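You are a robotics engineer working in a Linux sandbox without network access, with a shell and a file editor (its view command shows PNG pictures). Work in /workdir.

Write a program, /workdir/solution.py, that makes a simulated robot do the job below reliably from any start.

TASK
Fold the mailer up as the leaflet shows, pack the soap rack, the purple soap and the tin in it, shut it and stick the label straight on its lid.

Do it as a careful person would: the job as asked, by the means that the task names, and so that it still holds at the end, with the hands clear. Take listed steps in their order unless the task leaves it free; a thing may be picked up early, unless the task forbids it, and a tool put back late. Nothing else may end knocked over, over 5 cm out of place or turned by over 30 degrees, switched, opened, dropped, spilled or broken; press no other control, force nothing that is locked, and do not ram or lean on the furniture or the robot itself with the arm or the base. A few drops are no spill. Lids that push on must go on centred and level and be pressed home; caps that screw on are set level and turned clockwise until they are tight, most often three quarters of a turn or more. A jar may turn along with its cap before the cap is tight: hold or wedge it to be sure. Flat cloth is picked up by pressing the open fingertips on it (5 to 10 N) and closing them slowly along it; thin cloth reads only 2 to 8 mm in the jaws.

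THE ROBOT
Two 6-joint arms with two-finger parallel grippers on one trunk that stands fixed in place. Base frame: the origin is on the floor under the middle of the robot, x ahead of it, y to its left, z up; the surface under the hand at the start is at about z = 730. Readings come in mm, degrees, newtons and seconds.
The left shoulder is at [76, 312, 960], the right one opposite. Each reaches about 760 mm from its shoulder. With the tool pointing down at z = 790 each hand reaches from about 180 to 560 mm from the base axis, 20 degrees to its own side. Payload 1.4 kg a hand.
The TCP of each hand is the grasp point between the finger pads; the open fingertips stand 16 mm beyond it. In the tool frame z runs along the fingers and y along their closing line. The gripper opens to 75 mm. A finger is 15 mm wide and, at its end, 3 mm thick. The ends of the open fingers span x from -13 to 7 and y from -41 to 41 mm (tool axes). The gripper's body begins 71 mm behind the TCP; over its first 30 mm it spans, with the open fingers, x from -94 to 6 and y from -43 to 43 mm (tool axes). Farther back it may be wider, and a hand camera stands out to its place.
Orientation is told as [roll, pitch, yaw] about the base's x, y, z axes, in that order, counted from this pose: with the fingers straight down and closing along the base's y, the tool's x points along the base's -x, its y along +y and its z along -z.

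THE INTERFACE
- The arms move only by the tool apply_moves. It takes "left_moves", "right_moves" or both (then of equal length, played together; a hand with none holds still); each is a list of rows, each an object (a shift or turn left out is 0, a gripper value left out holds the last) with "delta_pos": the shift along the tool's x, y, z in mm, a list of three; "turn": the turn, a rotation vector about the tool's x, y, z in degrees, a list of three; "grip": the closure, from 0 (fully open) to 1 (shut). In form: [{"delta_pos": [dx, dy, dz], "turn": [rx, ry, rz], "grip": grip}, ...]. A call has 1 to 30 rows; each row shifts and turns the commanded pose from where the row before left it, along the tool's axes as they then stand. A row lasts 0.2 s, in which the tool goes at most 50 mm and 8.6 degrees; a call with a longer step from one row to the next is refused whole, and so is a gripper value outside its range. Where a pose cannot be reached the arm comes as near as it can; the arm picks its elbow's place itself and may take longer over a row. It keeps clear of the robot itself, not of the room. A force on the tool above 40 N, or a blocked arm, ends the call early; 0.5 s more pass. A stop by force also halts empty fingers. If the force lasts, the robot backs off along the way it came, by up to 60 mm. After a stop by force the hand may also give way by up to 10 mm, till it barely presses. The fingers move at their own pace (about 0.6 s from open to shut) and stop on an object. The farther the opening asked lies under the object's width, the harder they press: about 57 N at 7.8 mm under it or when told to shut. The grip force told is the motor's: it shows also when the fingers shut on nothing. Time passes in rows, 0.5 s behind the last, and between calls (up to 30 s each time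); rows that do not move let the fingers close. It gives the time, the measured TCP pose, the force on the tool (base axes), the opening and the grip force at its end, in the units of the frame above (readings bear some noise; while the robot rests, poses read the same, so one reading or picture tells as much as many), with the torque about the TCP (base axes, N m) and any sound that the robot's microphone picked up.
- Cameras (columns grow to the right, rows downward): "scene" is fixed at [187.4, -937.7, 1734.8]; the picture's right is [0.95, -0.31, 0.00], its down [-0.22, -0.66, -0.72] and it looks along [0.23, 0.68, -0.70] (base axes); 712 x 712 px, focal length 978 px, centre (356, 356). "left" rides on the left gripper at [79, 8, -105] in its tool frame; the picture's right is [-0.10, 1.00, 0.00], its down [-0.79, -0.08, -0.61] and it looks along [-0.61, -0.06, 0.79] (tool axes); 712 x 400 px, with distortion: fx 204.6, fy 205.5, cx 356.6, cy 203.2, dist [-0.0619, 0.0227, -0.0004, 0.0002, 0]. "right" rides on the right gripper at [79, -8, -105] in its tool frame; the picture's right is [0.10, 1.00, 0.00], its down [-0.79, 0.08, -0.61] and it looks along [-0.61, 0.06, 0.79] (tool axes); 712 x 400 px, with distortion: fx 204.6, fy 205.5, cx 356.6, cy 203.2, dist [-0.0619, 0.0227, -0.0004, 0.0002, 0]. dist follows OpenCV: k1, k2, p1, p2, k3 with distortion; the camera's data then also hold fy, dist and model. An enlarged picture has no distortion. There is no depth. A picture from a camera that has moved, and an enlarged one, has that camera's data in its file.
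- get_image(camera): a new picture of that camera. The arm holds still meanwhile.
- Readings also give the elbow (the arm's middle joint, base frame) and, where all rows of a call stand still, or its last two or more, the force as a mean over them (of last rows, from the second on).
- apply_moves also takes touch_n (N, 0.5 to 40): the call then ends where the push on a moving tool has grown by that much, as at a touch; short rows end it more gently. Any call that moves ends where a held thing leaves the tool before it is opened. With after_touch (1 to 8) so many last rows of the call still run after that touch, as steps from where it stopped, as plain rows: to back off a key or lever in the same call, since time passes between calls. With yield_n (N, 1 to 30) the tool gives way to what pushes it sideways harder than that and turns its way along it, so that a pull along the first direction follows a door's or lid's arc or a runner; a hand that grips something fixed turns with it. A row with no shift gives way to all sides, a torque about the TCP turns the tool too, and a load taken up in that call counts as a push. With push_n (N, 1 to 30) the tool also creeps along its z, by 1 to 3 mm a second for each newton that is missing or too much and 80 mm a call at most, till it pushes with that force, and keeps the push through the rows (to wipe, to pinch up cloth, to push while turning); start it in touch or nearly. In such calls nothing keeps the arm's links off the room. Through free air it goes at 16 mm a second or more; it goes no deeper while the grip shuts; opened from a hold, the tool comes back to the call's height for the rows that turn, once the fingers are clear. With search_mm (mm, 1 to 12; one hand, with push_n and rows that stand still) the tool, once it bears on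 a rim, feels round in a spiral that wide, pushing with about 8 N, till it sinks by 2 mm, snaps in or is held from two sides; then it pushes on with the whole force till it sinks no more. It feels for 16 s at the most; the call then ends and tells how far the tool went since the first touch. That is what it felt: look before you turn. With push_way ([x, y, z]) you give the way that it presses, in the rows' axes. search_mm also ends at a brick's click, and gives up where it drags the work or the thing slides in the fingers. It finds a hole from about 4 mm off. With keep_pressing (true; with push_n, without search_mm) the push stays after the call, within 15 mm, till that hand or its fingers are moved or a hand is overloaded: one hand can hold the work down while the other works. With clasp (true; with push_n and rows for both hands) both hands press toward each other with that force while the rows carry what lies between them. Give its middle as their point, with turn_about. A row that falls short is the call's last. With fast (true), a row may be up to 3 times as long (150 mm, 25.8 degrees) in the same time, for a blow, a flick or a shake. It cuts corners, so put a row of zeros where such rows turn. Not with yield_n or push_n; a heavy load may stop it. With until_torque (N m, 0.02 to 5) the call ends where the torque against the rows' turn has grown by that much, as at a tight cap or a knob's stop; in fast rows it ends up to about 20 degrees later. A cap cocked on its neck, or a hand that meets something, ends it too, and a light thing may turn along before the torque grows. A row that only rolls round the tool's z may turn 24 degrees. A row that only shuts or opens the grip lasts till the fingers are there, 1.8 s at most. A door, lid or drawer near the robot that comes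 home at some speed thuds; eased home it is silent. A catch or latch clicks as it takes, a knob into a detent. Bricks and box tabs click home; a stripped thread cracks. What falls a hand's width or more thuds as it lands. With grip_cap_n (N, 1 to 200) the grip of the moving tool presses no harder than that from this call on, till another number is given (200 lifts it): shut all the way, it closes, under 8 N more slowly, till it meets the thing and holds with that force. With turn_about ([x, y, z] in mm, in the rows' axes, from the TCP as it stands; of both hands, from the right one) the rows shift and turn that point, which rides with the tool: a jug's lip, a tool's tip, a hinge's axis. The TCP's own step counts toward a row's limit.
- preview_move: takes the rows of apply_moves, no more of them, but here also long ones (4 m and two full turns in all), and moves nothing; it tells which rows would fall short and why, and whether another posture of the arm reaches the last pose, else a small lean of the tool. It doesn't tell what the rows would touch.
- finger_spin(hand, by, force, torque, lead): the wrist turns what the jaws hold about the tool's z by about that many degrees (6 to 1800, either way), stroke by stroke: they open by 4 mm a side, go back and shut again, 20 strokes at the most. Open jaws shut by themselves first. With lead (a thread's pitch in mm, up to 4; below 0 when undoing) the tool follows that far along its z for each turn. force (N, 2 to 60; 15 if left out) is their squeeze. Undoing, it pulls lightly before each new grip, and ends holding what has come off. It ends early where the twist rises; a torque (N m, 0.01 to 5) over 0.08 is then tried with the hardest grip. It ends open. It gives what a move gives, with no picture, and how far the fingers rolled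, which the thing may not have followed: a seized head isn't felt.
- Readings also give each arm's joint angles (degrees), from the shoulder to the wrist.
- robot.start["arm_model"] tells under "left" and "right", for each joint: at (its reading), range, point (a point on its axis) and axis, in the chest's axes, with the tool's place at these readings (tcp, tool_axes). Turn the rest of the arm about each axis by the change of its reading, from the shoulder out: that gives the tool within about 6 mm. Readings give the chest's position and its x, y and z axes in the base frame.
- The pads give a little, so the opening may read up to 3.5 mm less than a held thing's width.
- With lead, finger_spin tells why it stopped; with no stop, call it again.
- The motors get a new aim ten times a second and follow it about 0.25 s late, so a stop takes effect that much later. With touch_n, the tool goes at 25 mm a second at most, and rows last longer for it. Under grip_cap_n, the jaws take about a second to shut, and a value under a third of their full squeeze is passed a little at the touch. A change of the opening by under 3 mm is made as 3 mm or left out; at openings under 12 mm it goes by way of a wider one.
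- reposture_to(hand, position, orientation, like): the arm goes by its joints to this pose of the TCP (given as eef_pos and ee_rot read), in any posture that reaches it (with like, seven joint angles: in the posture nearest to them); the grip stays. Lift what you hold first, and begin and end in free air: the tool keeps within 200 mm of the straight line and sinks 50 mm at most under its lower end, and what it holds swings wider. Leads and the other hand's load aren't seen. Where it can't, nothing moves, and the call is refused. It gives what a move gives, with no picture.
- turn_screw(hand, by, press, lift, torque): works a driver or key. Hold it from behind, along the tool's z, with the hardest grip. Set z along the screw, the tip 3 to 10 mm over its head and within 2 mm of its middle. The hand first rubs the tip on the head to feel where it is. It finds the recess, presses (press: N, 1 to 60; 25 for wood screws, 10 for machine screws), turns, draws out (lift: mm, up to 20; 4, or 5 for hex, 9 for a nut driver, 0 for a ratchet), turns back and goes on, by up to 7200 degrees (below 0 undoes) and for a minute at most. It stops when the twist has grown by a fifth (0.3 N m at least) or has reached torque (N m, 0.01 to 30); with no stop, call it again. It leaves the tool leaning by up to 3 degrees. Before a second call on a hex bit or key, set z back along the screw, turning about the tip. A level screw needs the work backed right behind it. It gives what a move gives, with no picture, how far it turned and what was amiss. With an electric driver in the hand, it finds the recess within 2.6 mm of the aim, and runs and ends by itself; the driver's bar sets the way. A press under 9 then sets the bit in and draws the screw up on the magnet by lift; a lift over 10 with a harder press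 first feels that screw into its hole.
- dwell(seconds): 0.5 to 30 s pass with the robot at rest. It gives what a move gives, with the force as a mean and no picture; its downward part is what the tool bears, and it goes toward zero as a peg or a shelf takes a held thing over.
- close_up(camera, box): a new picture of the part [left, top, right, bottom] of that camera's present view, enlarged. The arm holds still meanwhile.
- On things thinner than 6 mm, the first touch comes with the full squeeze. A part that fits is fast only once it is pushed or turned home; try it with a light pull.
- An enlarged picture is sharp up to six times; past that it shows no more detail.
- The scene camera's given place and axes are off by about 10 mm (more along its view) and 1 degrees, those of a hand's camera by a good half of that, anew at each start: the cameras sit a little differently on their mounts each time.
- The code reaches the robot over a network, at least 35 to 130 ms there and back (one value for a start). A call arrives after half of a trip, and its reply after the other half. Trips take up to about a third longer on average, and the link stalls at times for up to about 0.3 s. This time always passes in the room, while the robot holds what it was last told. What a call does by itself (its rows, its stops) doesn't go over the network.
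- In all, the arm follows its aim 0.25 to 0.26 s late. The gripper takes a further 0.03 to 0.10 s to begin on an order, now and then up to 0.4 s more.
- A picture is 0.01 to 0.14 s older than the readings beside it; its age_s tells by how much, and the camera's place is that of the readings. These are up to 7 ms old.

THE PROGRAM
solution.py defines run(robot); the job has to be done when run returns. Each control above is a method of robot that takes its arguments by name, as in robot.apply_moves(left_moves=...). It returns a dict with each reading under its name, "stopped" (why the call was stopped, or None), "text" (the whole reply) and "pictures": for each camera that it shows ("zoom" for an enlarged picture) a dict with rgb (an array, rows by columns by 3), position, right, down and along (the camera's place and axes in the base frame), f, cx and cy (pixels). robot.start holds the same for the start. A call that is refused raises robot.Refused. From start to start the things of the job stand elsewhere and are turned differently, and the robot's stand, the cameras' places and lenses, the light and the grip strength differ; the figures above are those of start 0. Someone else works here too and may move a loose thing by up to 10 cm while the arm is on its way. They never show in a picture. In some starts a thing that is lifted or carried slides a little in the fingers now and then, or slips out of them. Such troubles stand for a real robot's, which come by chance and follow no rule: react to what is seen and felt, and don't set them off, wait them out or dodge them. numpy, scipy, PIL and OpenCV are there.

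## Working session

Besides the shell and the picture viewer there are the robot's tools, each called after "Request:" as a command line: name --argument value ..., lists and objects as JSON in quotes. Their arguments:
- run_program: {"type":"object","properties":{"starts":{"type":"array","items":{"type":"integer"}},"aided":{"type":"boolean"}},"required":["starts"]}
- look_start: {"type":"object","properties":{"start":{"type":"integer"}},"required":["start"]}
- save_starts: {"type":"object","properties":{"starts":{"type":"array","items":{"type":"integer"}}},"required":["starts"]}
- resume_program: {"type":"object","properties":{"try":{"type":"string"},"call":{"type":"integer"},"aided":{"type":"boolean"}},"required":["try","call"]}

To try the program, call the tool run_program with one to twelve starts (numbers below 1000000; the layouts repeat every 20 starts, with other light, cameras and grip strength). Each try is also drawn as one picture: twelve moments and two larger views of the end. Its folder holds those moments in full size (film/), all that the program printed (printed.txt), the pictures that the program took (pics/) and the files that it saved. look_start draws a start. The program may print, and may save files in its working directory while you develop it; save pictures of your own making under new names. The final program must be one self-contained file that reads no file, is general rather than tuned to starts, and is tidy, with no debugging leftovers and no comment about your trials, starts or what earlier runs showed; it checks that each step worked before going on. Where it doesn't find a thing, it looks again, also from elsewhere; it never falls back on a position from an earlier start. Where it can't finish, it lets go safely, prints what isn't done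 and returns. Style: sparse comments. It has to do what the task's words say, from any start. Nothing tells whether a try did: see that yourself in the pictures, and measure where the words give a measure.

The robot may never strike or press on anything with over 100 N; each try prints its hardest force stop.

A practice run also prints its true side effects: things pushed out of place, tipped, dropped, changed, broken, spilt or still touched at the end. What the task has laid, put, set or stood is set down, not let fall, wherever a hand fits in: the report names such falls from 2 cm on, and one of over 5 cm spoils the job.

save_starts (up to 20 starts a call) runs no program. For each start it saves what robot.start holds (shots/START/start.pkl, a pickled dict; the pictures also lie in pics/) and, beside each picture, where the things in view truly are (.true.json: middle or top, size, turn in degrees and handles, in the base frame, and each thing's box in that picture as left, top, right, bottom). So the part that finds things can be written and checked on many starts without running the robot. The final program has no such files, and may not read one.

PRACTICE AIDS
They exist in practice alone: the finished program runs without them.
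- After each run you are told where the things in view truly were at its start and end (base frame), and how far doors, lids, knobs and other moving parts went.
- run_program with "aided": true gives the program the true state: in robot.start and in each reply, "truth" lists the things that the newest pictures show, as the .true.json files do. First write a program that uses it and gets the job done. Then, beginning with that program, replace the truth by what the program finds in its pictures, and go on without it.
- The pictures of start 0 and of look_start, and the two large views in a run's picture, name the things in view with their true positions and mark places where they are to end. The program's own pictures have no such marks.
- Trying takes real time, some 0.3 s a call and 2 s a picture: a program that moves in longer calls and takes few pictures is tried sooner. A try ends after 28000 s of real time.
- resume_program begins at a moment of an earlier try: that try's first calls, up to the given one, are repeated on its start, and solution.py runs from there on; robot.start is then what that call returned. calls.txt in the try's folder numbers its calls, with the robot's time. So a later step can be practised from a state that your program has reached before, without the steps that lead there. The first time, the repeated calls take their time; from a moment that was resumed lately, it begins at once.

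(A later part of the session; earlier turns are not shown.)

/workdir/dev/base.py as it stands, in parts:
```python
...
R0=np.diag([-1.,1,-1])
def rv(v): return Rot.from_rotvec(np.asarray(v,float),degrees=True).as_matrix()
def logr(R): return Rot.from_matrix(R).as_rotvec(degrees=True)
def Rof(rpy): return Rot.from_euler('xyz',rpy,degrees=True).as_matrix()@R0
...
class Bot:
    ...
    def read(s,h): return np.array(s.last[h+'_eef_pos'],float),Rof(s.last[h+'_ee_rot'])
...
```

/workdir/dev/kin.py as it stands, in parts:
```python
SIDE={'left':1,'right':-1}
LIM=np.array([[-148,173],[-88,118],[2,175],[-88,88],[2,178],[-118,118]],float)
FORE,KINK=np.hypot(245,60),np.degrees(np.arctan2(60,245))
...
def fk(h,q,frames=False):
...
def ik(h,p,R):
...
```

```bash
cd /workdir; ls runs; grep -h STOP runs/00[4-6]*/printed.txt; cut -c1-110 runs/004*/printed.txt | head -20
```

```text
002_start0
003_start1
004_start1
004_start12
004_start19
left cmd [330.  20. 930.] off [1.9 0.6 2.4] [-1.4 -0.7 -1.2] F [-5.5, 3.2, -2.3] q [41.3, 33.0, 0.0, 72.6, 72.
left cmd [429.   44.1 792.5] off [ 0.1 -5.5 11.4] [-1.  -0.3 -1.3] F [-0.1, -0.1, 3.7] q [36.9, 39.5, 0.0, 92.
left cmd [398.1   8.5 805.3] off [-7.5  3.9 -8.2] [1.2 1.4 0.7] F [-2.6, 0.1, -1.2] q [34.2, 35.5, 0.0, 104.5,
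left cmd [348.7 -48.7 817.7] off [-1.7 -0.6  6.3] [-1.5  0.1  0.8] F [-7.8, 11.9, -0.3] q [55.2, 63.3, 0.0, 45
left cmd [367.1  15.3 835.7] off [-2.1  1.2 -6.8] [ 1.2  0.8 -0.7] F [5.0, -3.0, -1.0] q [34.3, 27.5, 0.0, 109
left cmd [482.6  29.8 833.8] off [-3.6  3.7  4.5] [-0.7  0.9  0.8] F [-4.3, 4.9, 2.3] q [37.3, 39.6, 0.0, 86.9
left cmd [360.  -25.7 811.4] off [2.2 3.1 5.7] [-0.1 -0.7 -0.5] F [-6.7, 8.6, -0.3] q [47.9, 52.8, 0.0, 64.5, 
left cmd [489.4 -25.9 845.8] off [ -5.4   2.8 -14.5] [1.6 1.7 0.6] F [4.8, -5.2, -1.4] q [39.3, 50.5, 0.0, 67.
left cmd [441.7  19.7 839.1] off [ 2.6 -0.4 -9. ] [ 0.9 -0.4 -0.3] F [6.9, -5.8, -1.3] q [35.9, 42.3, 0.0, 81.
left cmd [ 360.7 -120.3  803.7] off [2.8 0.6 6.6] [-0.3 -1.6 -0.5] F [-9.2, 10.3, 0.2] q [50.3, 62.4, 0.0, 48.
left cmd [459.2 -54.9 787.2] off [ -5.8   1.1 -13.2] [ 1.3  1.5 -1. ] F [5.4, -5.8, -2.7] q [41.0, 47.9, 0.0, 
left cmd [428.    7.7 804.6] off [-1.   0.9  5.3] [-1.   0.2 -0.4] F [-5.4, 7.3, -0.1] q [44.3, 50.9, 0.0, 70.
left cmd [506.  -76.6 804.6] off [-3.5  2.2  6.1] [ 1.  -0.3 -0.6] F [-6.3, 4.2, 1.4] q [36.2, 57.8, 0.0, 61.4
left cmd [373.9 -78.7 799.6] off [  3.2   2.5 -12.3] [ 1.1 -0.4 -0.4] F [7.1, -4.8, -2.7] q [40.9, 51.1, 0.0, 
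left cmd [376.2  52.4 841.7] off [-1.4  2.1 -7.4] [0.3 1.5 0.9] F [6.4, -5.2, -0.9] q [41.5, 30.8, 0.0, 99.0, 
left cmd [469.2 -67.6 797.7] off [-0.8  1.2  5.7] [-0.8 -0.  -0.9] F [-6.5, 8.2, 1.1] q [46.4, 49.3, 0.0, 80.3
left cmd [403.7   2.4 783.1] off [-5.9  1.7 -9.4] [0.9 0.5 0.8] F [-1.8, 1.3, -1.2] q [38.7, 45.4, 0.0, 89.2, 
left cmd [250. 330. 960.] off [ 6.4 -2.3 -0.6] [ 0.8 -0.9  2.6] F [4.3, 0.2, 2.6] q [-6.5, -7.2, 0.0, 115.9, 7
right cmd [ 330. -100.  930.] off [-2.7 -2.6  1. ] [0.8 0.  1.3] F [-3.6, -2.6, -2.0] q [32.2, 21.7, 0.0, 89.8
right cmd [ 363.7 -116.   826. ] off [-0.3 -1.  -0.1] [-1.3 -0.   0.6] F [2.7, 1.7, 0.0] q [22.8, 20.6, 0.0, 1
```

```bash
cd /workdir; cat > dev/vis0.py <<'EOF'
from scipy.optimize import least_squares
from scipy.ndimage import map_coordinates
HALF=[(-114.3,10.5),(-114.3,80),(-112.6,80),(-112,95),(-97,120.8),(-53.5,120.8),(-49.3,116.5),(-49.3,80),(-47,84),(-47,151.8),(-42.8,151.8),(-40,225),(-10,225),(-8,228.5),(8,228.5),(10,225),(40,225),(42.8,151.8),(47,151.8),(47,84),(49.3,80),(49.3,116.5),(53.5,120.8),(97,120.8),(112,95),(112.6,80),(114.5,80),(114.5,72),(117.7,72),(119,84),(122.3,93),(127,102),(138.6,116.5),(154.5,131.3),(175,131.3),(195.5,72),(203,72),(203,67.3),(244,67.3),(252,65.6),(259,61),(264,54),(265.7,45.3)]
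OUT=np.array(HALF+[(x,-y) for x,y in HALF[::-1]],float)
def outline(step=5):
    P=[];N=[]
    for a,b in zip(OUT,np.roll(OUT,-1,0)):
        L=np.linalg.norm(b-a)
        if L<7.5 or (abs(a[0]+114.3)<.1 and a[1]*b[1]<0): continue
        t=(b-a)/L; n=max(1,int((L-4)/step))
        for s in (np.arange(n)+.5)/n*(L-4)+2:
            p=a+t*s
            if 46<abs(p[0])<50 and abs(p[1])<124: continue
            P.append(p); N.append([-t[1],t[0]])
    return np.array(P),np.array(N)
class Cam:
    def __init__(s,c):
        s.c=c; s.p=np.array(c['position'],float); M=np.array([c['right'],c['down'],c['along']],float).T
        u,_,v=np.linalg.svd(M); s.R=u@v; s.rgb=c['rgb']
    def proj(s,W,p=None,R=None):
        c=s.c; d=(W-(s.p if p is None else p))@(s.R if R is None else R); z=np.maximum(d[...,2],1e-3); x=d[...,0]/z; y=d[...,1]/z
        if 'dist' in c:
            k1,k2,p1,p2,k3=c['dist']; r=x*x+y*y; g=1+r*(k1+r*(k2+r*k3))
            x,y=x*g+2*p1*x*y+p2*(r+2*x*x),y*g+p1*(r+2*y*y)+2*p2*x*y
        return np.stack([c['cx']+c['f']*x-.5,c['cy']+c.get('fy',c['f'])*y-.5],-1)
def tan(rgb):
    f=cv2.GaussianBlur(rgb.astype('f4'),(0,0),.7)
    return np.log((f[...,0]+8)/(f[...,2]+8)),f.mean(2)
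def edges(cam,F,uv,nrm,rng):
    t,g=F; s=np.arange(-rng-2,rng+2.01,.5); S=uv[:,None]+nrm[:,None]*s[None,:,None]
    v=map_coordinates(t,[S[...,1],S[...,0]],order=1,cval=np.nan); lum=map_coordinates(g,[S[...,1],S[...,0]],order=1,cval=0)
    d=np.nan_to_num(v[:,:-4]-v[:,4:]); sc=s[2:-2]
    i=np.argmax((d*(1-.3*np.abs(sc)/rng))[:,1:-1],1)+1; k=np.arange(len(uv))
    a,b,c=d[k,i-1],d[k,i],d[k,i+1]; off=sc[i]+.25*np.clip((a-c)/np.minimum(a-2*b+c,-1e-6),-2,2)
    ok=(b>.08)&(lum[k,np.minimum(i+8,len(s)-1)]>.35*lum[k,np.maximum(i-4,0)])
    return off,ok
def fitcam(cam,P,zs=(30,16,8,4,3,2)):
    X,N=outline(); c,s=np.cos(P[2]),np.sin(P[2]); M=np.array([[c,s,0],[-s,c,0]])
    W=X@M+[P[0],P[1],732.7]; NW=N@M; F=tan(cam.rgb); x=np.zeros(6)
    pose=lambda x:(cam.p+x[:3],rv(x[3:])@cam.R)
    for rng in zs:
        p,R=pose(x); W[:,2]=np.where(((p-W)*NW).sum(1)>0,730.3,732.7)
        uv=cam.proj(W,p,R); T=cam.proj(W+np.cross(NW,[0,0,1]),p,R)-uv; n=np.c_[T[:,1],-T[:,0]]; n/=np.linalg.norm(n,axis=1)[:,None]
        n*=np.sign(((cam.proj(W+NW,p,R)-uv)*n).sum(1))[:,None]
        off,ok=edges(cam,F,uv,n,rng); tg=uv+n*off[:,None]
        r=least_squares(lambda x:np.r_[((cam.proj(W[ok],*pose(x))-tg[ok])*n[ok]).sum(1),x[:3]/10,x[3:]/3],x,loss='cauchy',f_scale=rng/5); x=r.x
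    return pose(x),r.fun[:-6],cam.proj(W,*pose(x)),ok
EOF
cat > dev/t.py <<'EOF'
for f in('base','kin','vis0'): exec(open(f'dev/{f}.py').read())
D=[]
for s in (1,12,19):
    L=pickle.load(open(f'runs/004_start{s}/e2.pkl','rb')); P=np.load('dev/poses.npy')[s]; ims=[]
    for r in L[1:]:
        h=list(r['pictures'])[0]; cam=Cam(r['pictures'][h]); (p,R),res,uv,ok=fitcam(cam,P)
        st=r['state']; tp=np.array(st[h+'_eef_pos']); tR=Rof(st[h+'_ee_rot']); dR=R@cam.R.T
        tt=p+dR@(tp-cam.p)
        D.append(dict(s=s,h=h,p=p,R=R,cp=cam.p,cR=cam.R,tp=tp,tR=tR,cmd=r['cmd'],F=st[h+'_ft_force'],M=st[h+'_torque'],n=(abs(res)<.7).sum(),N=len(res)))
        if s==1: print(h[0],(abs(res)<.7).sum(),len(res),np.median(abs(res)).round(2),(tt-tp).round(1),logr(dR).round(1),'tool',(tR.T@(tt-tp)).round(1),(tR.T@logr(dR)).round(1))
        im=cam.rgb[...,::-1].copy()
        for u,o in zip(uv,ok):
            if abs(u).max()<999: cv2.circle(im,tuple(np.round(u).astype(int)),1,(0,255,0) if o else (0,0,255),-1)
        ims.append(im)
    if s==1: cv2.imwrite('v/a.png',np.vstack([np.hstack(ims[i:i+2]) for i in (0,18)]))
pickle.dump(D,open('dev/cal.pkl','wb'))
EOF
python3 dev/t.py
```

```text
l 128 135 0.19 [-5.   4.6 -4.7] [-0.5  0.9  0.5] tool [-1.3  7.2  3.8] [-0.8  0.7 -0.5]
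l 207 219 0.11 [ 1.6  5.9 -6.8] [0.4 1.1 0.3] tool [1.1 8.1 4.2] [-0.3  1.  -0.5]
l 169 175 0.12 [ 7.   3.4 -8.1] [0.6 0.3 1. ] tool [-0.1  6.6  9.1] [ 0.2  0.8 -0.9]
l 186 191 0.08 [-3.4  6.3 -7.8] [0.2 0.8 0.2] tool [-2.6  8.8  5.3] [-0.7  0.3 -0.3]
l 167 171 0.12 [ 4.2  6.4 -3.4] [0.2 1.1 0.5] tool [2.3 6.7 4.5] [ 0.3  1.1 -0.4]
l 172 178 0.14 [ 0.2  9.5 -5.1] [-0.   0.3  0.9] tool [-4.   6.5  7.6] [-0.4  0.4 -0.8]
l 165 173 0.12 [ 1.6  5.8 -6.8] [0.5 1.2 0.2] tool [4.  5.6 6. ] [-0.   1.3 -0.1]
l 195 201 0.13 [ 2.6  5.5 -6.1] [0.4 1.  0.2] tool [1.8 6.3 5.6] [-0.1  1.1 -0.3]
l 151 158 0.12 [ 5.4  8.2 -9.3] [0.9 0.7 0.4] tool [ 1.  11.3  7.3] [-0.5  1.  -0.6]
l 153 158 0.12 [ 1.4  7.7 -8.4] [ 0.4  1.2 -0.3] tool [3.6 9.6 5.3] [-0.1  1.3  0.1]
l 147 157 0.13 [-1.3  9.8 -5. ] [-0.2  0.7  0.7] tool [-2.3  8.   7.3] [-0.6  0.6 -0.5]
l 140 145 0.09 [-4.6  7.8 -9.2] [0.1 0.9 0.1] tool [-3.6 11.1  5.4] [-0.7  0.4 -0.2]
l 144 157 0.11 [-2.4  9.8 -8.4] [0.6 0.8 0.7] tool [-8.3  8.4  5.9] [-0.8 -0.1 -0.9]
l 212 221 0.11 [ 3.5  7.1 -5.1] [0.2 1.  0.8] tool [0.9 7.  6.2] [-0.1  1.1 -0.6]
l 147 152 0.16 [-2.  10.7 -9.3] [-0.2  0.9 -0. ] tool [-4.5 11.5  7.3] [-0.7  0.6 -0. ]
l 192 206 0.11 [ 1.9  7.2 -6.5] [0.4 0.9 0.5] tool [0.6 8.1 5.6] [-0.4  0.9 -0.5]
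r 218 221 0.11 [ 2.1 -1.9 -5.1] [-0.9 -0.9 -1. ] tool [-1.9 -2.7  4.8] [ 0.7 -1.3  0.5]
r 162 167 0.13 [ 2.7 -5.2 -2.7] [-0.1 -1.2 -1. ] tool [-3.4 -4.1  3.5] [-0.1 -1.3  0.8]
r 155 158 0.12 [ 5.1 -1.2 -6.7] [-1.  -1.5 -1.3] tool [-2.  -4.5  6.9] [ 1.9 -0.4  1. ]
r 167 170 0.08 [ 4.6 -1.  -7.2] [-0.6 -2.  -0.5] tool [-5.8  0.3  6.3] [ 0.9 -1.4  1.3]
r 198 204 0.15 [ 4.3 -2.4 -1.4] [-0.3 -0.9 -1.4] tool [-1.1 -3.8  3.2] [ 1.4 -0.4  0.9]
r 159 171 0.1 [ 4.3 -0.9 -6.4] [-1.  -1.7 -0.6] tool [-5.4 -1.1  5.5] [ 1.1 -1.5  0.9]
r 109 115 0.12 [ 0.3  3.9 -4.1] [-1.9 -0.1 -0.9] tool [-0.1 -0.4  5.6] [1.4 1.4 0.6]
r 214 216 0.12 [ 4.5 -3.3 -1.9] [-0.2 -1.3 -1.1] tool [-2.2 -3.6  4.1] [ 1. -1.  1.]
r 234 248 0.12 [ 2.6  0.1 -1.5] [-0.5 -0.3 -1.4] tool [-1.  -1.2  2.5] [ 1.3 -0.2  0.7]
r 192 196 0.12 [ 3.   0.5 -0.6] [-0.6 -0.2 -1.6] tool [-1.1 -2.   2. ] [1.4 0.6 0.8]
r 192 197 0.18 [ 0.8  3.1 -3.3] [-1.7 -0.5 -0.8] tool [-1.8 -1.   4.2] [1.2 1.4 0.7]
r 182 187 0.14 [ 3.1  0.7 -1.7] [-0.9 -0.3 -1.4] tool [-0.9 -2.2  2.8] [1.4 0.7 0.7]
r 152 159 0.13 [ 4.  -2.1 -1.4] [-0.2 -1.1 -1.1] tool [-0.6 -3.   3.6] [ 1.3 -0.4  0.7]
r 204 213 0.13 [ 3.4 -2.5 -5.5] [-0.8 -1.5 -0.8] tool [-2.5 -2.   6.1] [ 0.9 -1.4  0.8]
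r 182 189 0.15 [ 1.5  3.8 -3.8] [-1.7 -1.1 -0.9] tool [-3.5 -0.8  4.2] [1.6 1.2 0.8]
r 174 177 0.13 [ 2.  -6.2  0.9] [ 0.1 -1.5 -0.9] tool [-5.4 -3.   2. ] [-0.4 -1.4  1. ]
```

View /workdir/v/a.png

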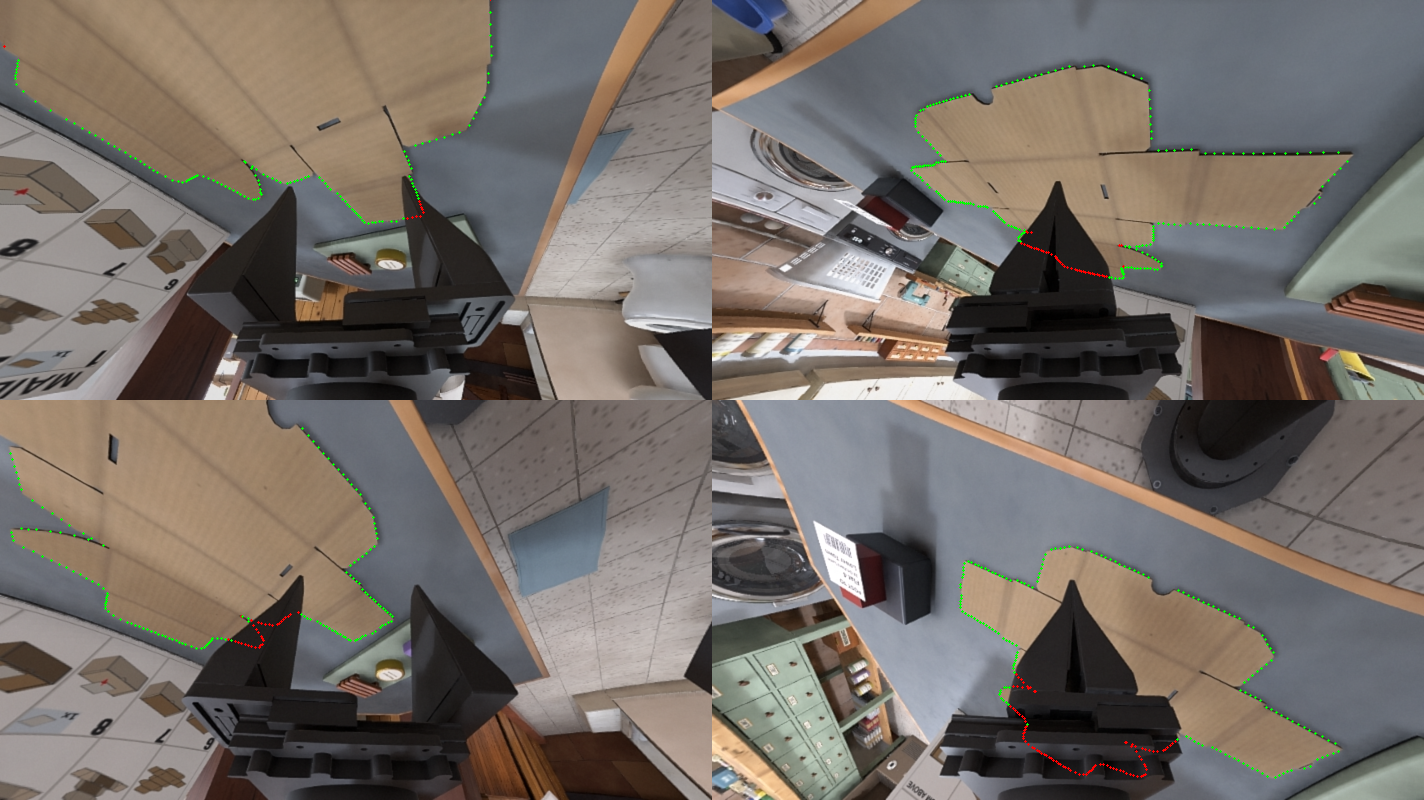

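```bash
cd /workdir; cat > dev/t.py <<'EOF'
for f in('base','kin','vis0'): exec(open(f'dev/{f}.py').read())
np.set_printoptions(linewidth=200,suppress=True)
D=pickle.load(open('dev/cal.pkl','rb'))
def grav(h,q):
    p,R,F=fk(h,q,True); o=[f[0] for f in F]
    M=[(1,1.24,(o[1]+o[2])/2),(2,.85,(o[2]+o[3])/2),(3,.46,o[3]*.3+o[4]*.7),(4,.35,o[4]+R[:,2]*20),(5,.55,p+R@[-40,0,-95])]
    return np.array([sum(np.cross(c-o[j],[0,0,-9.81*m])@F[j][1] for k,m,c in M if k>=j)/1000 for j in range(6)])
for d in D:
    h=d['h']; d['q']=ik(h,d['tp'],d['tR'])[0]; d['qc']=ik(h,*d['cmd'])[0]; d['g']=grav(h,d['q'])
    d['m']=(d['tR'].T@(d['cp']-d['tp']),d['tR'].T@d['cR'])
def res(x,G,mode):
    out=[]
    for d in G:
        dq=x[:6].copy()
        if mode>=1: dq+=x[12:18]*d['g']
        if mode>=2: dq+=x[18:24]*np.tanh(d['g']/.02)
        if mode>=3: dq+=x[24:30]*np.sign(d['q']-d['qc'])
        p,R=fk(d['h'],d['q']+dq); cp=p+R@(d['m'][0]+x[6:9]); cR=R@rv(x[9:12])@d['m'][1]
        out.append(np.r_[cp-d['p'],3*logr(cR@d['R'].T)])
    return np.array(out)
for s in (1,12,19):
  for h in SIDE:
    G=[d for d in D if d['s']==s and d['h']==h and d['n']>.85*d['N']]
    for mode in (0,1,2,3):
        r=least_squares(lambda x:np.r_[res(x,G,mode).ravel(),x/np.r_[[2]*6,[6]*3,[1]*3,[1]*6,[.5]*12]*.4],np.zeros(30),loss='soft_l1'); x=r.x
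        print(s,h,len(G),mode,res(x,G,mode).std(0).round(2),*([x[i:i+6].round(2) for i in range(0,30,6)] if mode==3 else []))
print('lag')
for d in D[:32:2]: print(d['h'][0],(d['q']-d['qc']).round(2),d['g'].round(2))
EOF
python3 dev/t.py
```

```text
1 left 16 0 [0.96 1.29 1.15 0.7  0.58 0.77]
1 left 16 1 [0.86 1.26 0.86 0.5  0.4  0.79]
1 left 16 2 [0.86 1.22 0.87 0.52 0.37 0.6 ]
1 left 16 3 [0.51 0.78 0.77 0.44 0.37 0.5 ] [-0.28 -0.5   0.08 -0.31 -0.18  0.04] [-2.99  4.98  1.79 -0.05  0.3  -0.28] [ 0.    0.09  0.06  0.7  -0.22  0.03] [-0.   -0.03  0.    0.02  0.15  0.35] [ 0.16  0.08  0.03 -0.03  0.11  0.08]
1 right 16 0 [0.86 1.3  1.04 0.76 0.67 0.54]
1 right 16 1 [0.77 1.05 0.99 0.5  0.34 0.53]
1 right 16 2 [0.8  1.02 1.   0.49 0.34 0.51]
1 right 16 3 [0.6  0.69 0.92 0.58 0.34 0.56] [ 0.55 -1.09  0.51 -1.26  1.86  0.91] [-3.36 -1.05  4.29 -0.24  0.16  0.38] [-0.    0.07  0.14  0.84  0.96  0.01] [ 0.   -0.07  0.03  0.05 -0.05  0.06] [ 0.11  0.14  0.03 -0.1   0.04  0.06]
12 left 13 0 [0.96 1.57 1.43 0.57 0.86 0.9 ]
12 left 13 1 [0.69 1.53 1.24 0.32 0.91 0.86]
12 left 13 2 [0.68 1.5  1.25 0.41 0.84 0.81]
12 left 13 3 [0.64 1.5  1.14 0.44 0.73 0.72] [ 0.84 -1.32  0.87 -2.81  1.04 -0.78] [-0.36  0.97 -7.65  0.05  0.    0.16] [ 0.    0.05  0.24  0.31 -0.08  0.03] [-0.   -0.08  0.05  0.08  0.11  0.34] [0.1  0.02 0.08 0.04 0.08 0.02]
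12 right 14 0 [0.95 1.49 0.71 0.59 0.97 0.66]
12 right 14 1 [1.19 1.25 0.68 0.33 0.53 0.67]
12 right 14 2 [1.32 1.2  0.66 0.24 0.34 0.6 ]
12 right 14 3 [1.34 0.81 0.43 0.3  0.32 0.65] [ 0.65  0.12 -0.72 -0.25  2.15 -0.65] [ 6.35  1.76  1.42 -0.43 -0.15 -0.18] [ 0.    0.01  0.2   0.3  -0.59  0.01] [-0.    0.01 -0.04  0.25  0.15  0.11] [ 0.17  0.1   0.03 -0.03  0.02  0.07]
19 left 14 0 [1.76 2.85 1.4  0.6  0.75 0.7 ]
19 left 14 1 [1.68 2.45 1.3  0.47 0.73 0.74]
19 left 14 2 [1.64 2.32 1.31 0.61 0.84 0.6 ]
19 left 14 3 [1.4  2.23 1.33 0.75 0.82 0.61] [ 0.17 -3.07  0.02 -3.36 -1.1  -0.49] [ 2.19 -5.08  3.56  0.3  -0.01  0.54] [-0.    0.09  0.88  0.09  1.24  0.04] [ 0.   -0.16  0.   -0.23  0.05  0.52] [ 0.14  0.05  0.06 -0.02  0.07  0.03]
19 right 16 0 [0.77 1.49 0.89 1.06 0.88 0.39]
19 right 16 1 [0.8  1.39 0.79 0.69 0.42 0.4 ]
19 right 16 2 [0.78 1.41 0.78 0.69 0.42 0.38]
19 right 16 3 [0.65 1.4  0.64 0.67 0.36 0.39] [ 0.79 -1.71  1.12 -1.09  1.76 -0.45] [-1.8   3.6   4.21  0.49 -0.79 -0.27] [ 0.    0.15 -0.13  1.16  0.18  0.01] [-0.   -0.1   0.07 -0.05  0.08  0.07] [ 0.07  0.18  0.05 -0.03  0.02  0.03]
lag
l [ 0.26 -1.31 -0.51  0.7  -0.7  -0.97] [ 0.    8.74  4.07  0.17 -0.12 -0.  ]
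l [-0.2  -2.3   2.62 -1.42 -1.04  0.53] [ 0.   10.85  4.3  -0.1  -0.08  0.  ]
l [-0.4  -1.14  0.54  1.13 -0.71  0.92] [ 0.    9.37  4.69  0.62 -0.1   0.  ]
l [ 0.26  1.73 -0.41  1.12  0.6   0.7 ] [ 0.   10.5   4.84  0.56 -0.07  0.  ]
l [ 0.05 -1.68  1.66 -1.14  0.89 -0.64] [ 0.   11.16  4.66  0.28  0.06 -0.  ]
l [-0.28 -1.65  1.64 -0.99 -0.83 -0.78] [ 0.    9.92  4.22  0.01 -0.21  0.  ]
l [-0.16  1.74 -0.64 -0.56  1.   -0.68] [ 0.    9.83  4.12  0.18  0.11 -0.  ]
l [-0.32 -1.56  1.75 -1.3  -0.94 -1.02] [ 0.   10.03  4.48  0.51 -0.18 -0.01]
r [ 0.41  0.19 -0.64  1.    1.05 -0.53] [ 0.    6.53  3.95  0.35  0.07 -0.01]
r [-0.05 -1.27  1.15 -0.57  0.72  0.86] [ 0.   10.06  4.45  0.15  0.01 -0.  ]
r [-0.35  1.37 -0.79  1.06 -0.92  0.6 ] [ 0.    7.07  3.67  0.61 -0.12  0.  ]
r [ 0.4  -1.86  2.05 -0.85  1.24  0.8 ] [ 0.   10.92  4.76  0.43  0.27 -0.01]
r [ 0.07  0.85 -0.51  0.79  0.95  0.69] [ 0.    5.39  4.11  0.78  0.04 -0.  ]
r [-0.03 -1.75  1.9  -1.36  0.73  0.83] [ 0.   10.1   4.14 -0.05  0.18 -0.  ]
r [-0.11 -1.39  1.4  -1.23 -1.13 -0.73] [ 0.   10.18  4.62  0.58 -0.19  0.01]
r [ 0.25 -1.32  1.28 -0.87  0.66  0.63] [ 0.    9.78  4.22 -0.02  0.07 -0.  ]
```

```bash
cd /workdir; cat >> dev/kin.py <<'EOF'
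def grav(h,q):
    p,R,F=fk(h,q,True); o=[f[0] for f in F]
    M=[(1,1.24,(o[1]+o[2])/2),(2,.85,(o[2]+o[3])/2),(3,.46,o[3]*.3+o[4]*.7),(4,.35,o[4]+R[:,2]*20),(5,.55,p+R@[-40,0,-95])]
    return np.array([sum(np.cross(c-o[j],[0,0,-9.81*m])@F[j][1] for k,m,c in M if k>=j)/1000 for j in range(6)])
def jac(h,q):
    p,R,F=fk(h,q,True)
    return np.array([np.r_[np.cross(a,p-o)/1000,a] for o,a in F]).T
EOF
cat > dev/t.py <<'EOF'
for f in('base','kin','vis0'): exec(open(f'dev/{f}.py').read())
np.set_printoptions(linewidth=200,suppress=True)
D=pickle.load(open('dev/cal.pkl','rb'))
for i,d in enumerate(D):
    h=d['h']; d['q']=ik(h,d['tp'],d['tR'])[0]; d['qc']=ik(h,*d['cmd'])[0]; d['g']=grav(h,d['q']); d['tau']=jac(h,d['q']).T@np.r_[d['F'],d['M']]
    a=D[i-1]['cmd']; b=d['cmd']; t=.8
    d['dq']=d['qc']-ik(h,a[0]+(b[0]-a[0])*t,a[1]@rv(logr(a[1].T@b[1])*t))[0] if i%16 else np.zeros(6)
for j in range(6):
  for s in (1,12,19):
    for h in SIDE:
        G=[d for d in D if d['s']==s and d['h']==h and abs(d['dq'][j])>1]
        lag=np.array([(d['q']-d['qc'])[j] for d in G]); di=np.array([np.sign(d['dq'][j]) for d in G]); g=np.array([d['g'][j] for d in G]); tau=np.array([d['tau'][j] for d in G])
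        A=np.c_[-di,g] if j!=1 else np.c_[-di*g,g]
        x=np.linalg.lstsq(A,lag,rcond=1e-2)[0]; k=np.polyfit(lag,tau,1)
        print(j,s,h[0],len(G),x.round(3),(A@x-lag).std().round(2),'Nm/deg',k.round(2),(np.polyval(k,lag)-tau).std().round(2))
EOF
python3 dev/t.py
```

```text
0 1 l 9 [0.199 0.   ] 0.1 Nm/deg [ 2.32 -0.15] 0.45
0 1 r 14 [0.164 0.   ] 0.12 Nm/deg [ 0.84 -0.01] 0.44
0 12 l 11 [0.179 0.   ] 0.16 Nm/deg [ 2.11 -0.18] 0.36
0 12 r 14 [0.191 0.   ] 0.13 Nm/deg [ 0.65 -0.06] 0.43
0 19 l 7 [0.342 0.   ] 0.12 Nm/deg [1.68 0.1 ] 0.58
0 19 r 12 [0.191 0.   ] 0.09 Nm/deg [1.12 0.01] 0.55
1 1 l 13 [0.15  0.016] 0.51 Nm/deg [-0.51  0.43] 0.54
1 1 r 12 [0.159 0.009] 0.15 Nm/deg [-0.57  0.35] 0.33
1 12 l 14 [0.142 0.001] 0.54 Nm/deg [-0.51  0.42] 0.55
1 12 r 13 [0.167 0.017] 0.2 Nm/deg [-0.51  0.45] 0.53
1 19 l 12 [0.131 0.023] 0.64 Nm/deg [-0.58  0.42] 0.88
1 19 r 13 [0.157 0.015] 0.17 Nm/deg [-0.62  0.54] 0.31
2 1 l 13 [0.998 0.103] 0.45 Nm/deg [ 2.18 -0.76] 0.79
2 1 r 14 [0.926 0.127] 0.28 Nm/deg [ 2.18 -0.47] 0.77
2 12 l 14 [0.927 0.126] 0.67 Nm/deg [ 1.74 -0.37] 1.41
2 12 r 14 [1.027 0.035] 0.36 Nm/deg [2.1  0.22] 0.95
2 19 l 13 [0.7   0.101] 0.66 Nm/deg [ 1.93 -0.51] 1.78
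2 19 r 13 [0.909 0.091] 0.3 Nm/deg [ 2.25 -0.14] 0.71
3 1 l 12 [ 1.001 -0.114] 0.24 Nm/deg [-1.37  0.85] 1.23
3 1 r 14 [ 0.96  -0.131] 0.19 Nm/deg [-0.87  0.21] 1.54
3 12 l 13 [ 0.831 -0.19 ] 0.46 Nm/deg [-1.23  0.94] 1.41
3 12 r 14 [0.694 0.293] 0.34 Nm/deg [-1.47  0.39] 1.58
3 19 l 11 [ 0.928 -0.209] 0.38 Nm/deg [-0.65  0.41] 2.14
3 19 r 14 [ 0.997 -0.323] 0.35 Nm/deg [-1.17  0.18] 1.47
4 1 l 14 [0.707 0.914] 0.15 Nm/deg [-0.03  0.04] 0.22
4 1 r 12 [0.754 1.283] 0.14 Nm/deg [-0.08  0.  ] 0.19
4 12 l 14 [0.738 0.584] 0.11 Nm/deg [0.02 0.07] 0.21
4 12 r 12 [0.684 1.902] 0.1 Nm/deg [-0.08 -0.01] 0.28
4 19 l 14 [0.735 0.032] 0.18 Nm/deg [-0.13  0.1 ] 0.21
4 19 r 12 [0.873 0.076] 0.15 Nm/deg [-0.08 -0.04] 0.2
5 1 l 14 [0.759 0.002] 0.15 Nm/deg [ 0.16 -0.04] 0.24
5 1 r 14 [ 0.632 -0.001] 0.16 Nm/deg [0.2  0.06] 0.17
5 12 l 13 [0.769 0.002] 0.21 Nm/deg [ 0.21 -0.05] 0.22
5 12 r 14 [ 0.772 -0.002] 0.17 Nm/deg [0.15 0.09] 0.22
5 19 l 14 [0.875 0.002] 0.16 Nm/deg [ 0.14 -0.08] 0.31
5 19 r 15 [ 0.811 -0.   ] 0.13 Nm/deg [ 0.21 -0.01] 0.25
```

```bash
cd /workdir
cat > dev/eng.py <<'EOF'
class Arm:
    def __init__(s,h,st):
        s.h=h; s.off=np.zeros(6); s.sag=np.array([0,.06,.12,.6,.4,0]); s.dir=np.zeros(6); s.grip=0.
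        s.update(st); s.cmd=s.read; s.goal=s.pose
    def update(s,st):
        s.read=(np.array(st[s.h+'_eef_pos'],float),Rof(st[s.h+'_ee_rot'])); s.q=ik(s.h,*s.read)[0]
        s.width=st[s.h+'_width']; s.force=np.array(st[s.h+'_ft_force'])
    @property
    def pose(s): return fk(s.h,s.q+s.off+s.sag*grav(s.h,s.q))
    def motor(s,p,R):
        q,m=ik(s.h,p,R); return q-s.off-s.sag*grav(s.h,q),m
    def rows(s,path):
        prev=s.motor(*s.goal)[0]; out=[]
        for p,R,grip in path:
            q,m=s.motor(p,R); g=grav(s.h,q); dq=q-prev; prev=q
            s.dir=np.clip(s.dir+dq/.06,-1,1)
            qc=q+s.dir*np.array([.25,.155*abs(g[1]),.95,.95,.75,.77])-np.array([0,.013,.1,0,.7,0])*g
            qc=np.clip(qc,LIM[:,0]+.3,LIM[:,1]-.3); qc[2]=max(qc[2],KINK+5)
            if m<0: print('UNREACH',s.h,p.round(),q.round(),round(m,1))
            pc,Rc=fk(s.h,qc); p0,R0_=s.cmd; d=R0_.T@(pc-p0); v=logr(R0_.T@Rc)
            k=min(1,49/max(np.linalg.norm(d),1e-9),8.5/max(np.linalg.norm(v),1e-9)); d*=k; v*=k
            out.append({'delta_pos':d.tolist(),'turn':v.tolist(),'grip':float(grip)}); s.cmd=(p0+R0_@d,R0_@rv(v))
            s.goal=(p,R); s.grip=grip
        return out
    def path(s,way,step=25,turn=6):
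        p,R=s.goal; g=s.grip; out=[]
        for w in way:
            p1,R1=np.array(w[0],float),w[1]; g=w[2] if len(w)>2 else g
            v=logr(R.T@R1); n=max(1,int(np.ceil(max(np.linalg.norm(p1-p)/step,np.linalg.norm(v)/turn)-1e-6)))
            out+=[(p+(p1-p)*i/n,R@rv(v*i/n),g) for i in range(1,n+1)]; p,R=p1,R1
        return out
class Rig:
    def __init__(s,robot):
        s.r=robot; s.last=robot.start; s.arm={h:Arm(h,robot.start) for h in SIDE}; s.log=[]
    def go(s,step=25,turn=6,hold=2,opts={},**ways):
        P={h:s.arm[h].path(w,step,turn) for h,w in ways.items()}; n=max(map(len,P.values()))+hold
        rows={h:s.arm[h].rows(p+[p[-1]]*(n-len(p))) for h,p in P.items()}
        for i in range(0,n,30):
            s.last=s.r.apply_moves(**{h+'_moves':r[i:i+30] for h,r in rows.items()},**opts)
            for a in s.arm.values(): a.update(s.last)
            if s.last['stopped']: print('STOP',s.last['stopped']); break
        return s.last
    def say(s,tag='',hs=SIDE):
        t=''
        for h in hs:
            a=s.arm[h]; t+=' %s err%s F%s'%(h[0],(a.pose[0]-a.goal[0]).round(0).astype(int).tolist(),a.force.round().astype(int).tolist())
        T=s.last.get('truth',[]); ab=lambda n:''.join(w[0] for w in n.split()[1:]).upper()
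        m=[x for x in T if x['name']=='mailer']
        print(tag,t.replace(', ',','),*([m[0]['centre'],m[0]['yaw']+90,m[0]['tilt']] if m else []),' '.join('%s%.0f'%(ab(x['name']),x['now']) for x in T if 'now' in x and abs(x['now'])>.6),s.last.get('sound',''))
def tool(yaw=0,lean=0,toward=0):
    a=np.radians(toward); return rv(np.array([np.sin(a),-np.cos(a),0])*lean)@rv([0,0,yaw])@R0
EOF
cat > dev/e3.py <<'EOF'
def run(robot):
    g=Rig(robot); L,Rr=g.arm['left'],g.arm['right']
    L.off=np.array([-0.28,-0.5,0.08,-0.31,-0.18,0.04]); Rr.off=np.array([0.55,-1.09,0.51,-1.26,1.86,0.91])
    for a in (L,Rr): a.goal=a.pose
    B=lambda x,y,z:np.array([451.7,-55.3,730])+rv([0,0,1.1])@[x,y,z]
    TL=tool(-20,30,-60); TR=tool(90,35,0)
    def tip(P,R,gr=1): return (P-R[:,2]*16,R,gr)
    g.go(right=[tip(B(-150,-100,120),tool(0)),tip(B(-135,-45,30),TR)]); g.say('a')
    g.go(left=[tip(B(0,150,120),TL),tip(B(25,50,25),TL)]); g.say('b')
    g.go(step=5,left=[tip(B(25,50,-10),TL)]); g.say('pin')
    g.go(step=5,right=[tip(B(-135,-45,-1),TR)]); g.say('down',['right'])
    robot.get_image(camera='right')
    g.go(step=3,right=[tip(B(-112,-45,-1),TR)]); g.say('in',['right'])
    robot.get_image(camera='right')
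    for a in (5,10,15,25,40):
        r=64 if a<12 else 55
        g.go(step=3,right=[tip(B(-45.5-r*np.cos(np.radians(a)),-45,r*np.sin(np.radians(a))),TR)]); g.say(a,['right'])
    robot.get_image(camera='scene')
    for x in (-70,-47,-70,-25,-70,-5,-70):
        g.go(step=5,right=[tip(B(x,-45,45),TR)]); g.say(x,['right'])
    robot.get_image(camera='scene')
    for t in (1,3,10,30):
        g.last=robot.dwell(seconds=t); g.say('t%d'%t,[])
EOF
cat > mk.sh <<'EOF'
#!/bin/bash
cd /workdir/dev; cat base.py kin.py vis0.py eng.py $1.py > ../solution.py
EOF
chmod +x mk.sh; ./mk.sh e3
```

```text
(no output)
```

Request:
run_program --starts '[1]' --aided true

```text
start 1: the program ran to its end; ended at 92 s after 25 calls; force stops 0; side effects: sp box is still touched; picture: runs/005_start1/film.png
truly, at the start (base frame, mm): mailer middle [452.0, -55.0, 731.0], turned -89.0 degrees; soap rack middle [564.0, 272.0, 750.0], turned -83.0 degrees; mailer inside top [456.0, -55.0, 733.0], turned -89.0 degrees; purple soap middle [397.0, 243.0, 750.0], turned -76.0 degrees; tin middle [480.0, 258.0, 750.0], turned -90.0 degrees; label middle [453.0, -390.0, 806.0], turned -90.0 degrees; mailer right front ear middle [375.0, -157.0, 731.0], turned to -0.0 degrees (shut 90.0, open 0.0); mailer front wall middle [372.0, -57.0, 731.0], turned to -0.0 degrees (shut 90.0, open 0.0); mailer right outer wall middle [454.0, -173.0, 731.0], turned to -0.0 degrees (shut 90.0, open 0.0); mailer right wall top middle [455.0, -211.0, 731.0], turned to -0.0 degrees (shut 90.0, open 0.0); mailer left front ear middle [371.0, 43.0, 731.0], turned to -0.0 degrees (shut 90.0, open 0.0); mailer right inner wall middle [456.0, -248.0, 731.0], turned to -0.0 degrees (shut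 90.0, open 0.0); mailer right back ear middle [532.0, -154.0, 731.0], turned to 0.0 degrees (shut 90.0, open 0.0); mailer back wall middle [532.0, -54.0, 731.0], turned to -0.0 degrees (shut 90.0, open 0.0); mailer left outer wall middle [449.0, 63.0, 731.0], turned to -0.0 degrees (shut 90.0, open 0.0); mailer left wall top middle [449.0, 100.0, 731.0], turned to 0.0 degrees (shut 90.0, open 0.0)
truly, at the end (base frame, mm): mailer middle [456.0, -61.0, 731.0], turned -89.0 degrees; soap rack middle [564.0, 272.0, 750.0], turned -83.0 degrees; mailer inside top [460.0, -61.0, 733.0], turned -89.0 degrees; purple soap middle [397.0, 243.0, 750.0], turned -76.0 degrees; tin middle [480.0, 258.0, 750.0], turned -90.0 degrees; label middle [453.0, -390.0, 806.0], turned -90.0 degrees; mailer left outer wall middle [454.0, 57.0, 731.0], turned to 0.0 degrees (shut 90.0, open 0.0); mailer front wall middle [377.0, -62.0, 732.0], turned to 0.0 degrees (shut 90.0, open 0.0); mailer left back ear middle [533.0, 41.0, 732.0], turned to 0.0 degrees (shut 90.0, open 0.0); mailer right front ear middle [380.0, -162.0, 732.0], turned to 0.0 degrees (shut 90.0, open 0.0); mailer back wall middle [536.0, -59.0, 731.0], turned to 0.0 degrees (shut 90.0, open 0.0); mailer left wall top middle [453.0, 95.0, 732.0], turned to -0.0 degrees (shut 90.0, open 0.0); mailer left front ear middle [376.0, 38.0, 732.0], turned to 0.0 degrees (shut 90.0, open 0.0); mailer right outer wall middle [458.0, -179.0, 732.0], turned to -0.0 degrees (shut 90.0, open 0.0); mailer left inner wall middle [453.0, 132.0, 732.0], turned to 0.0 degrees (shut 90.0, open 0.0); mailer left lid wing middle [612.0, 39.0, 732.0], turned to 0.0 degrees (shut 90.0, open 0.0)
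truly, parts that move: mailer right front ear turns from 90 (shut) to 0 (open) degrees: -0 at the start, -0 to -0 on the way, 0 at the end; mailer front wall turns from 90 (shut) to 0 (open) degrees: -0 at the start, -0 to -0 on the way, 0 at the end; mailer right outer wall turns from 90 (shut) to 0 (open) degrees: -0 at the start, -0 to -0 on the way, -0 at the end; mailer right wall top turns from 90 (shut) to 0 (open) degrees: -0 at the start, -0 to -0 on the way, 0 at the end; mailer left front ear turns from 90 (shut) to 0 (open) degrees: -0 at the start, -0 to -0 on the way, 0 at the end; mailer right inner wall turns from 90 (shut) to 0 (open) degrees: -0 at the start, -0 to -0 on the way, -0 at the end; mailer right back ear turns from 90 (shut) to 0 (open) degrees: 0 at the start, 0 to 0 on the way, 0 at the end; mailer back wall turns from 90 (shut) to 0 (open) degrees: -0 at the start, -0 to -0 on the way, 0 at the end
a  l err[0,0,0] F[0,0,0] r err[-1,-2,-1] F[0,0,4] [452.0, -55.0, 731.0] 1.0 0  
b  l err[0,-1,0] F[-7,5,1] r err[-1,-2,-1] F[1,-1,3] [452.0, -55.0, 731.0] 1.0 0  
pin  l err[0,-2,13] F[-5,4,9] r err[-1,-2,-1] F[0,0,4] [455.0, -59.0, 731.0] 1.0 0  
down  r err[-1,-3,4] F[-5,-2,9] [455.0, -59.0, 731.0] 1.0 0  
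in  r err[-16,-2,4] F[-16,-2,16] [455.0, -59.0, 731.0] 1.0 0  
5  r err[2,1,3] F[-2,0,-2] [455.0, -59.0, 731.0] 1.0 0  
10  r err[2,2,1] F[0,0,-4] [455.0, -59.0, 731.0] 1.0 0  
15  r err[1,2,0] F[-2,-1,-5] [455.0, -59.0, 731.0] 1.0 0  
25  r err[2,2,0] F[0,0,-4] [455.0, -59.0, 731.0] 1.0 0  
40  r err[1,2,1] F[-2,1,-4] [455.0, -59.0, 731.0] 1.0 0  
-70  r err[1,1,1] F[0,1,-4] [455.0, -59.0, 731.0] 1.0 0  
-47  r err[0,0,1] F[-5,-3,3] [455.0, -59.0, 731.0] 1.0 0  
-70  r err[-1,0,-2] F[4,3,-3] [455.0, -60.0, 731.0] 1.0 0  
-25  r err[1,2,1] F[-4,-4,2] [456.0, -60.0, 731.0] 1.0 0  
-70  r err[-1,-1,-2] F[3,3,-2] [456.0, -60.0, 731.0] 1.0 0  
-5  r err[1,1,1] F[-5,-3,2] [456.0, -60.0, 731.0] 1.0 0  
-70  r err[-1,0,-1] F[4,3,-3] [456.0, -60.0, 731.0] 1.0 0  
t1  [456.0, -60.0, 731.0] 1.0 0  
t3  [456.0, -60.0, 731.0] 1.0 0  
t10  [456.0, -60.0, 731.0] 1.0 0  
t30  [456.0, -61.0, 731.0] 1.0 0
```

```bash
cd /workdir; cat > dev/e3.py <<'EOF'
def run(robot):
    g=Rig(robot); L,Rr=g.arm['left'],g.arm['right']
    L.off=np.array([-0.28,-0.5,0.08,-0.31,-0.18,0.04]); Rr.off=np.array([0.55,-1.09,0.51,-1.26,1.86,0.91])
    for a in (L,Rr): a.goal=a.pose
    def B(x,y,z):
        m=g.last['truth'][0]; return np.array([*m['centre'][:2],730])+rv([0,0,m['yaw']+90])@[x,y,z]
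    TL=tool(-20,20,-60)
    def tip(P,R,gr=1): return (P-R[:,2]*16+R[:,1]*37.5*(1-gr),R,gr)
    g.go(right=[tip(B(-150,-100,120),tool(0))])
    g.go(left=[tip(B(0,150,120),TL),tip(B(25,60,25),TL)])
    g.go(step=5,left=[tip(B(25,60,-10),TL)]); g.say('pin',['left'])
    for lean,gr in ((15,1),(50,0),(35,0)):
        TR=tool(-90,lean,0)
        g.go(right=[tip(B(-124,-45,30),TR,gr)])
        g.go(step=4,right=[tip(B(-124,-45,-1),TR,gr)]); z=(Rr.pose[0]-Rr.goal[0])[2]-1; g.say('down',['right'])
        g.go(step=2,right=[tip(B(-124,-45,z+3),TR,gr),tip(B(-120,-45,z+.5),TR,gr)]); g.say('hov',['right'])
        g.go(step=2,right=[tip(B(-108,-45,z+.5),TR,gr)]); g.say('in',['right'])
        robot.close_up(camera='right',box=[256,130,456,240])
        for a in (8,20):
            r=60 if a<12 else 55
            g.go(step=3,right=[tip(B(-45.5-r*np.cos(np.radians(a)),-45,z+r*np.sin(np.radians(a))),TR,gr)]); g.say(a,['right'])
        if [x['now'] for x in g.last['truth'] if x['name']=='mailer front wall'][0]>8: break
    robot.get_image(camera='scene')
    g.go(step=5,right=[tip(B(-90,-45,30),tool(-90,20,0),1)])
    TR=tool(-90,20,0)
    for x in (-70,-100,-47,-100,-25,-100,-5,-100):
        g.go(step=8,right=[tip(B(x,-45,45),TR)]); g.say(x,[])
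    robot.get_image(camera='scene')
    for t in (3,10,30):
        g.last=robot.dwell(seconds=t); g.say('t%d'%t,[])
EOF
./mk.sh e3
```

```text
(no output)
```

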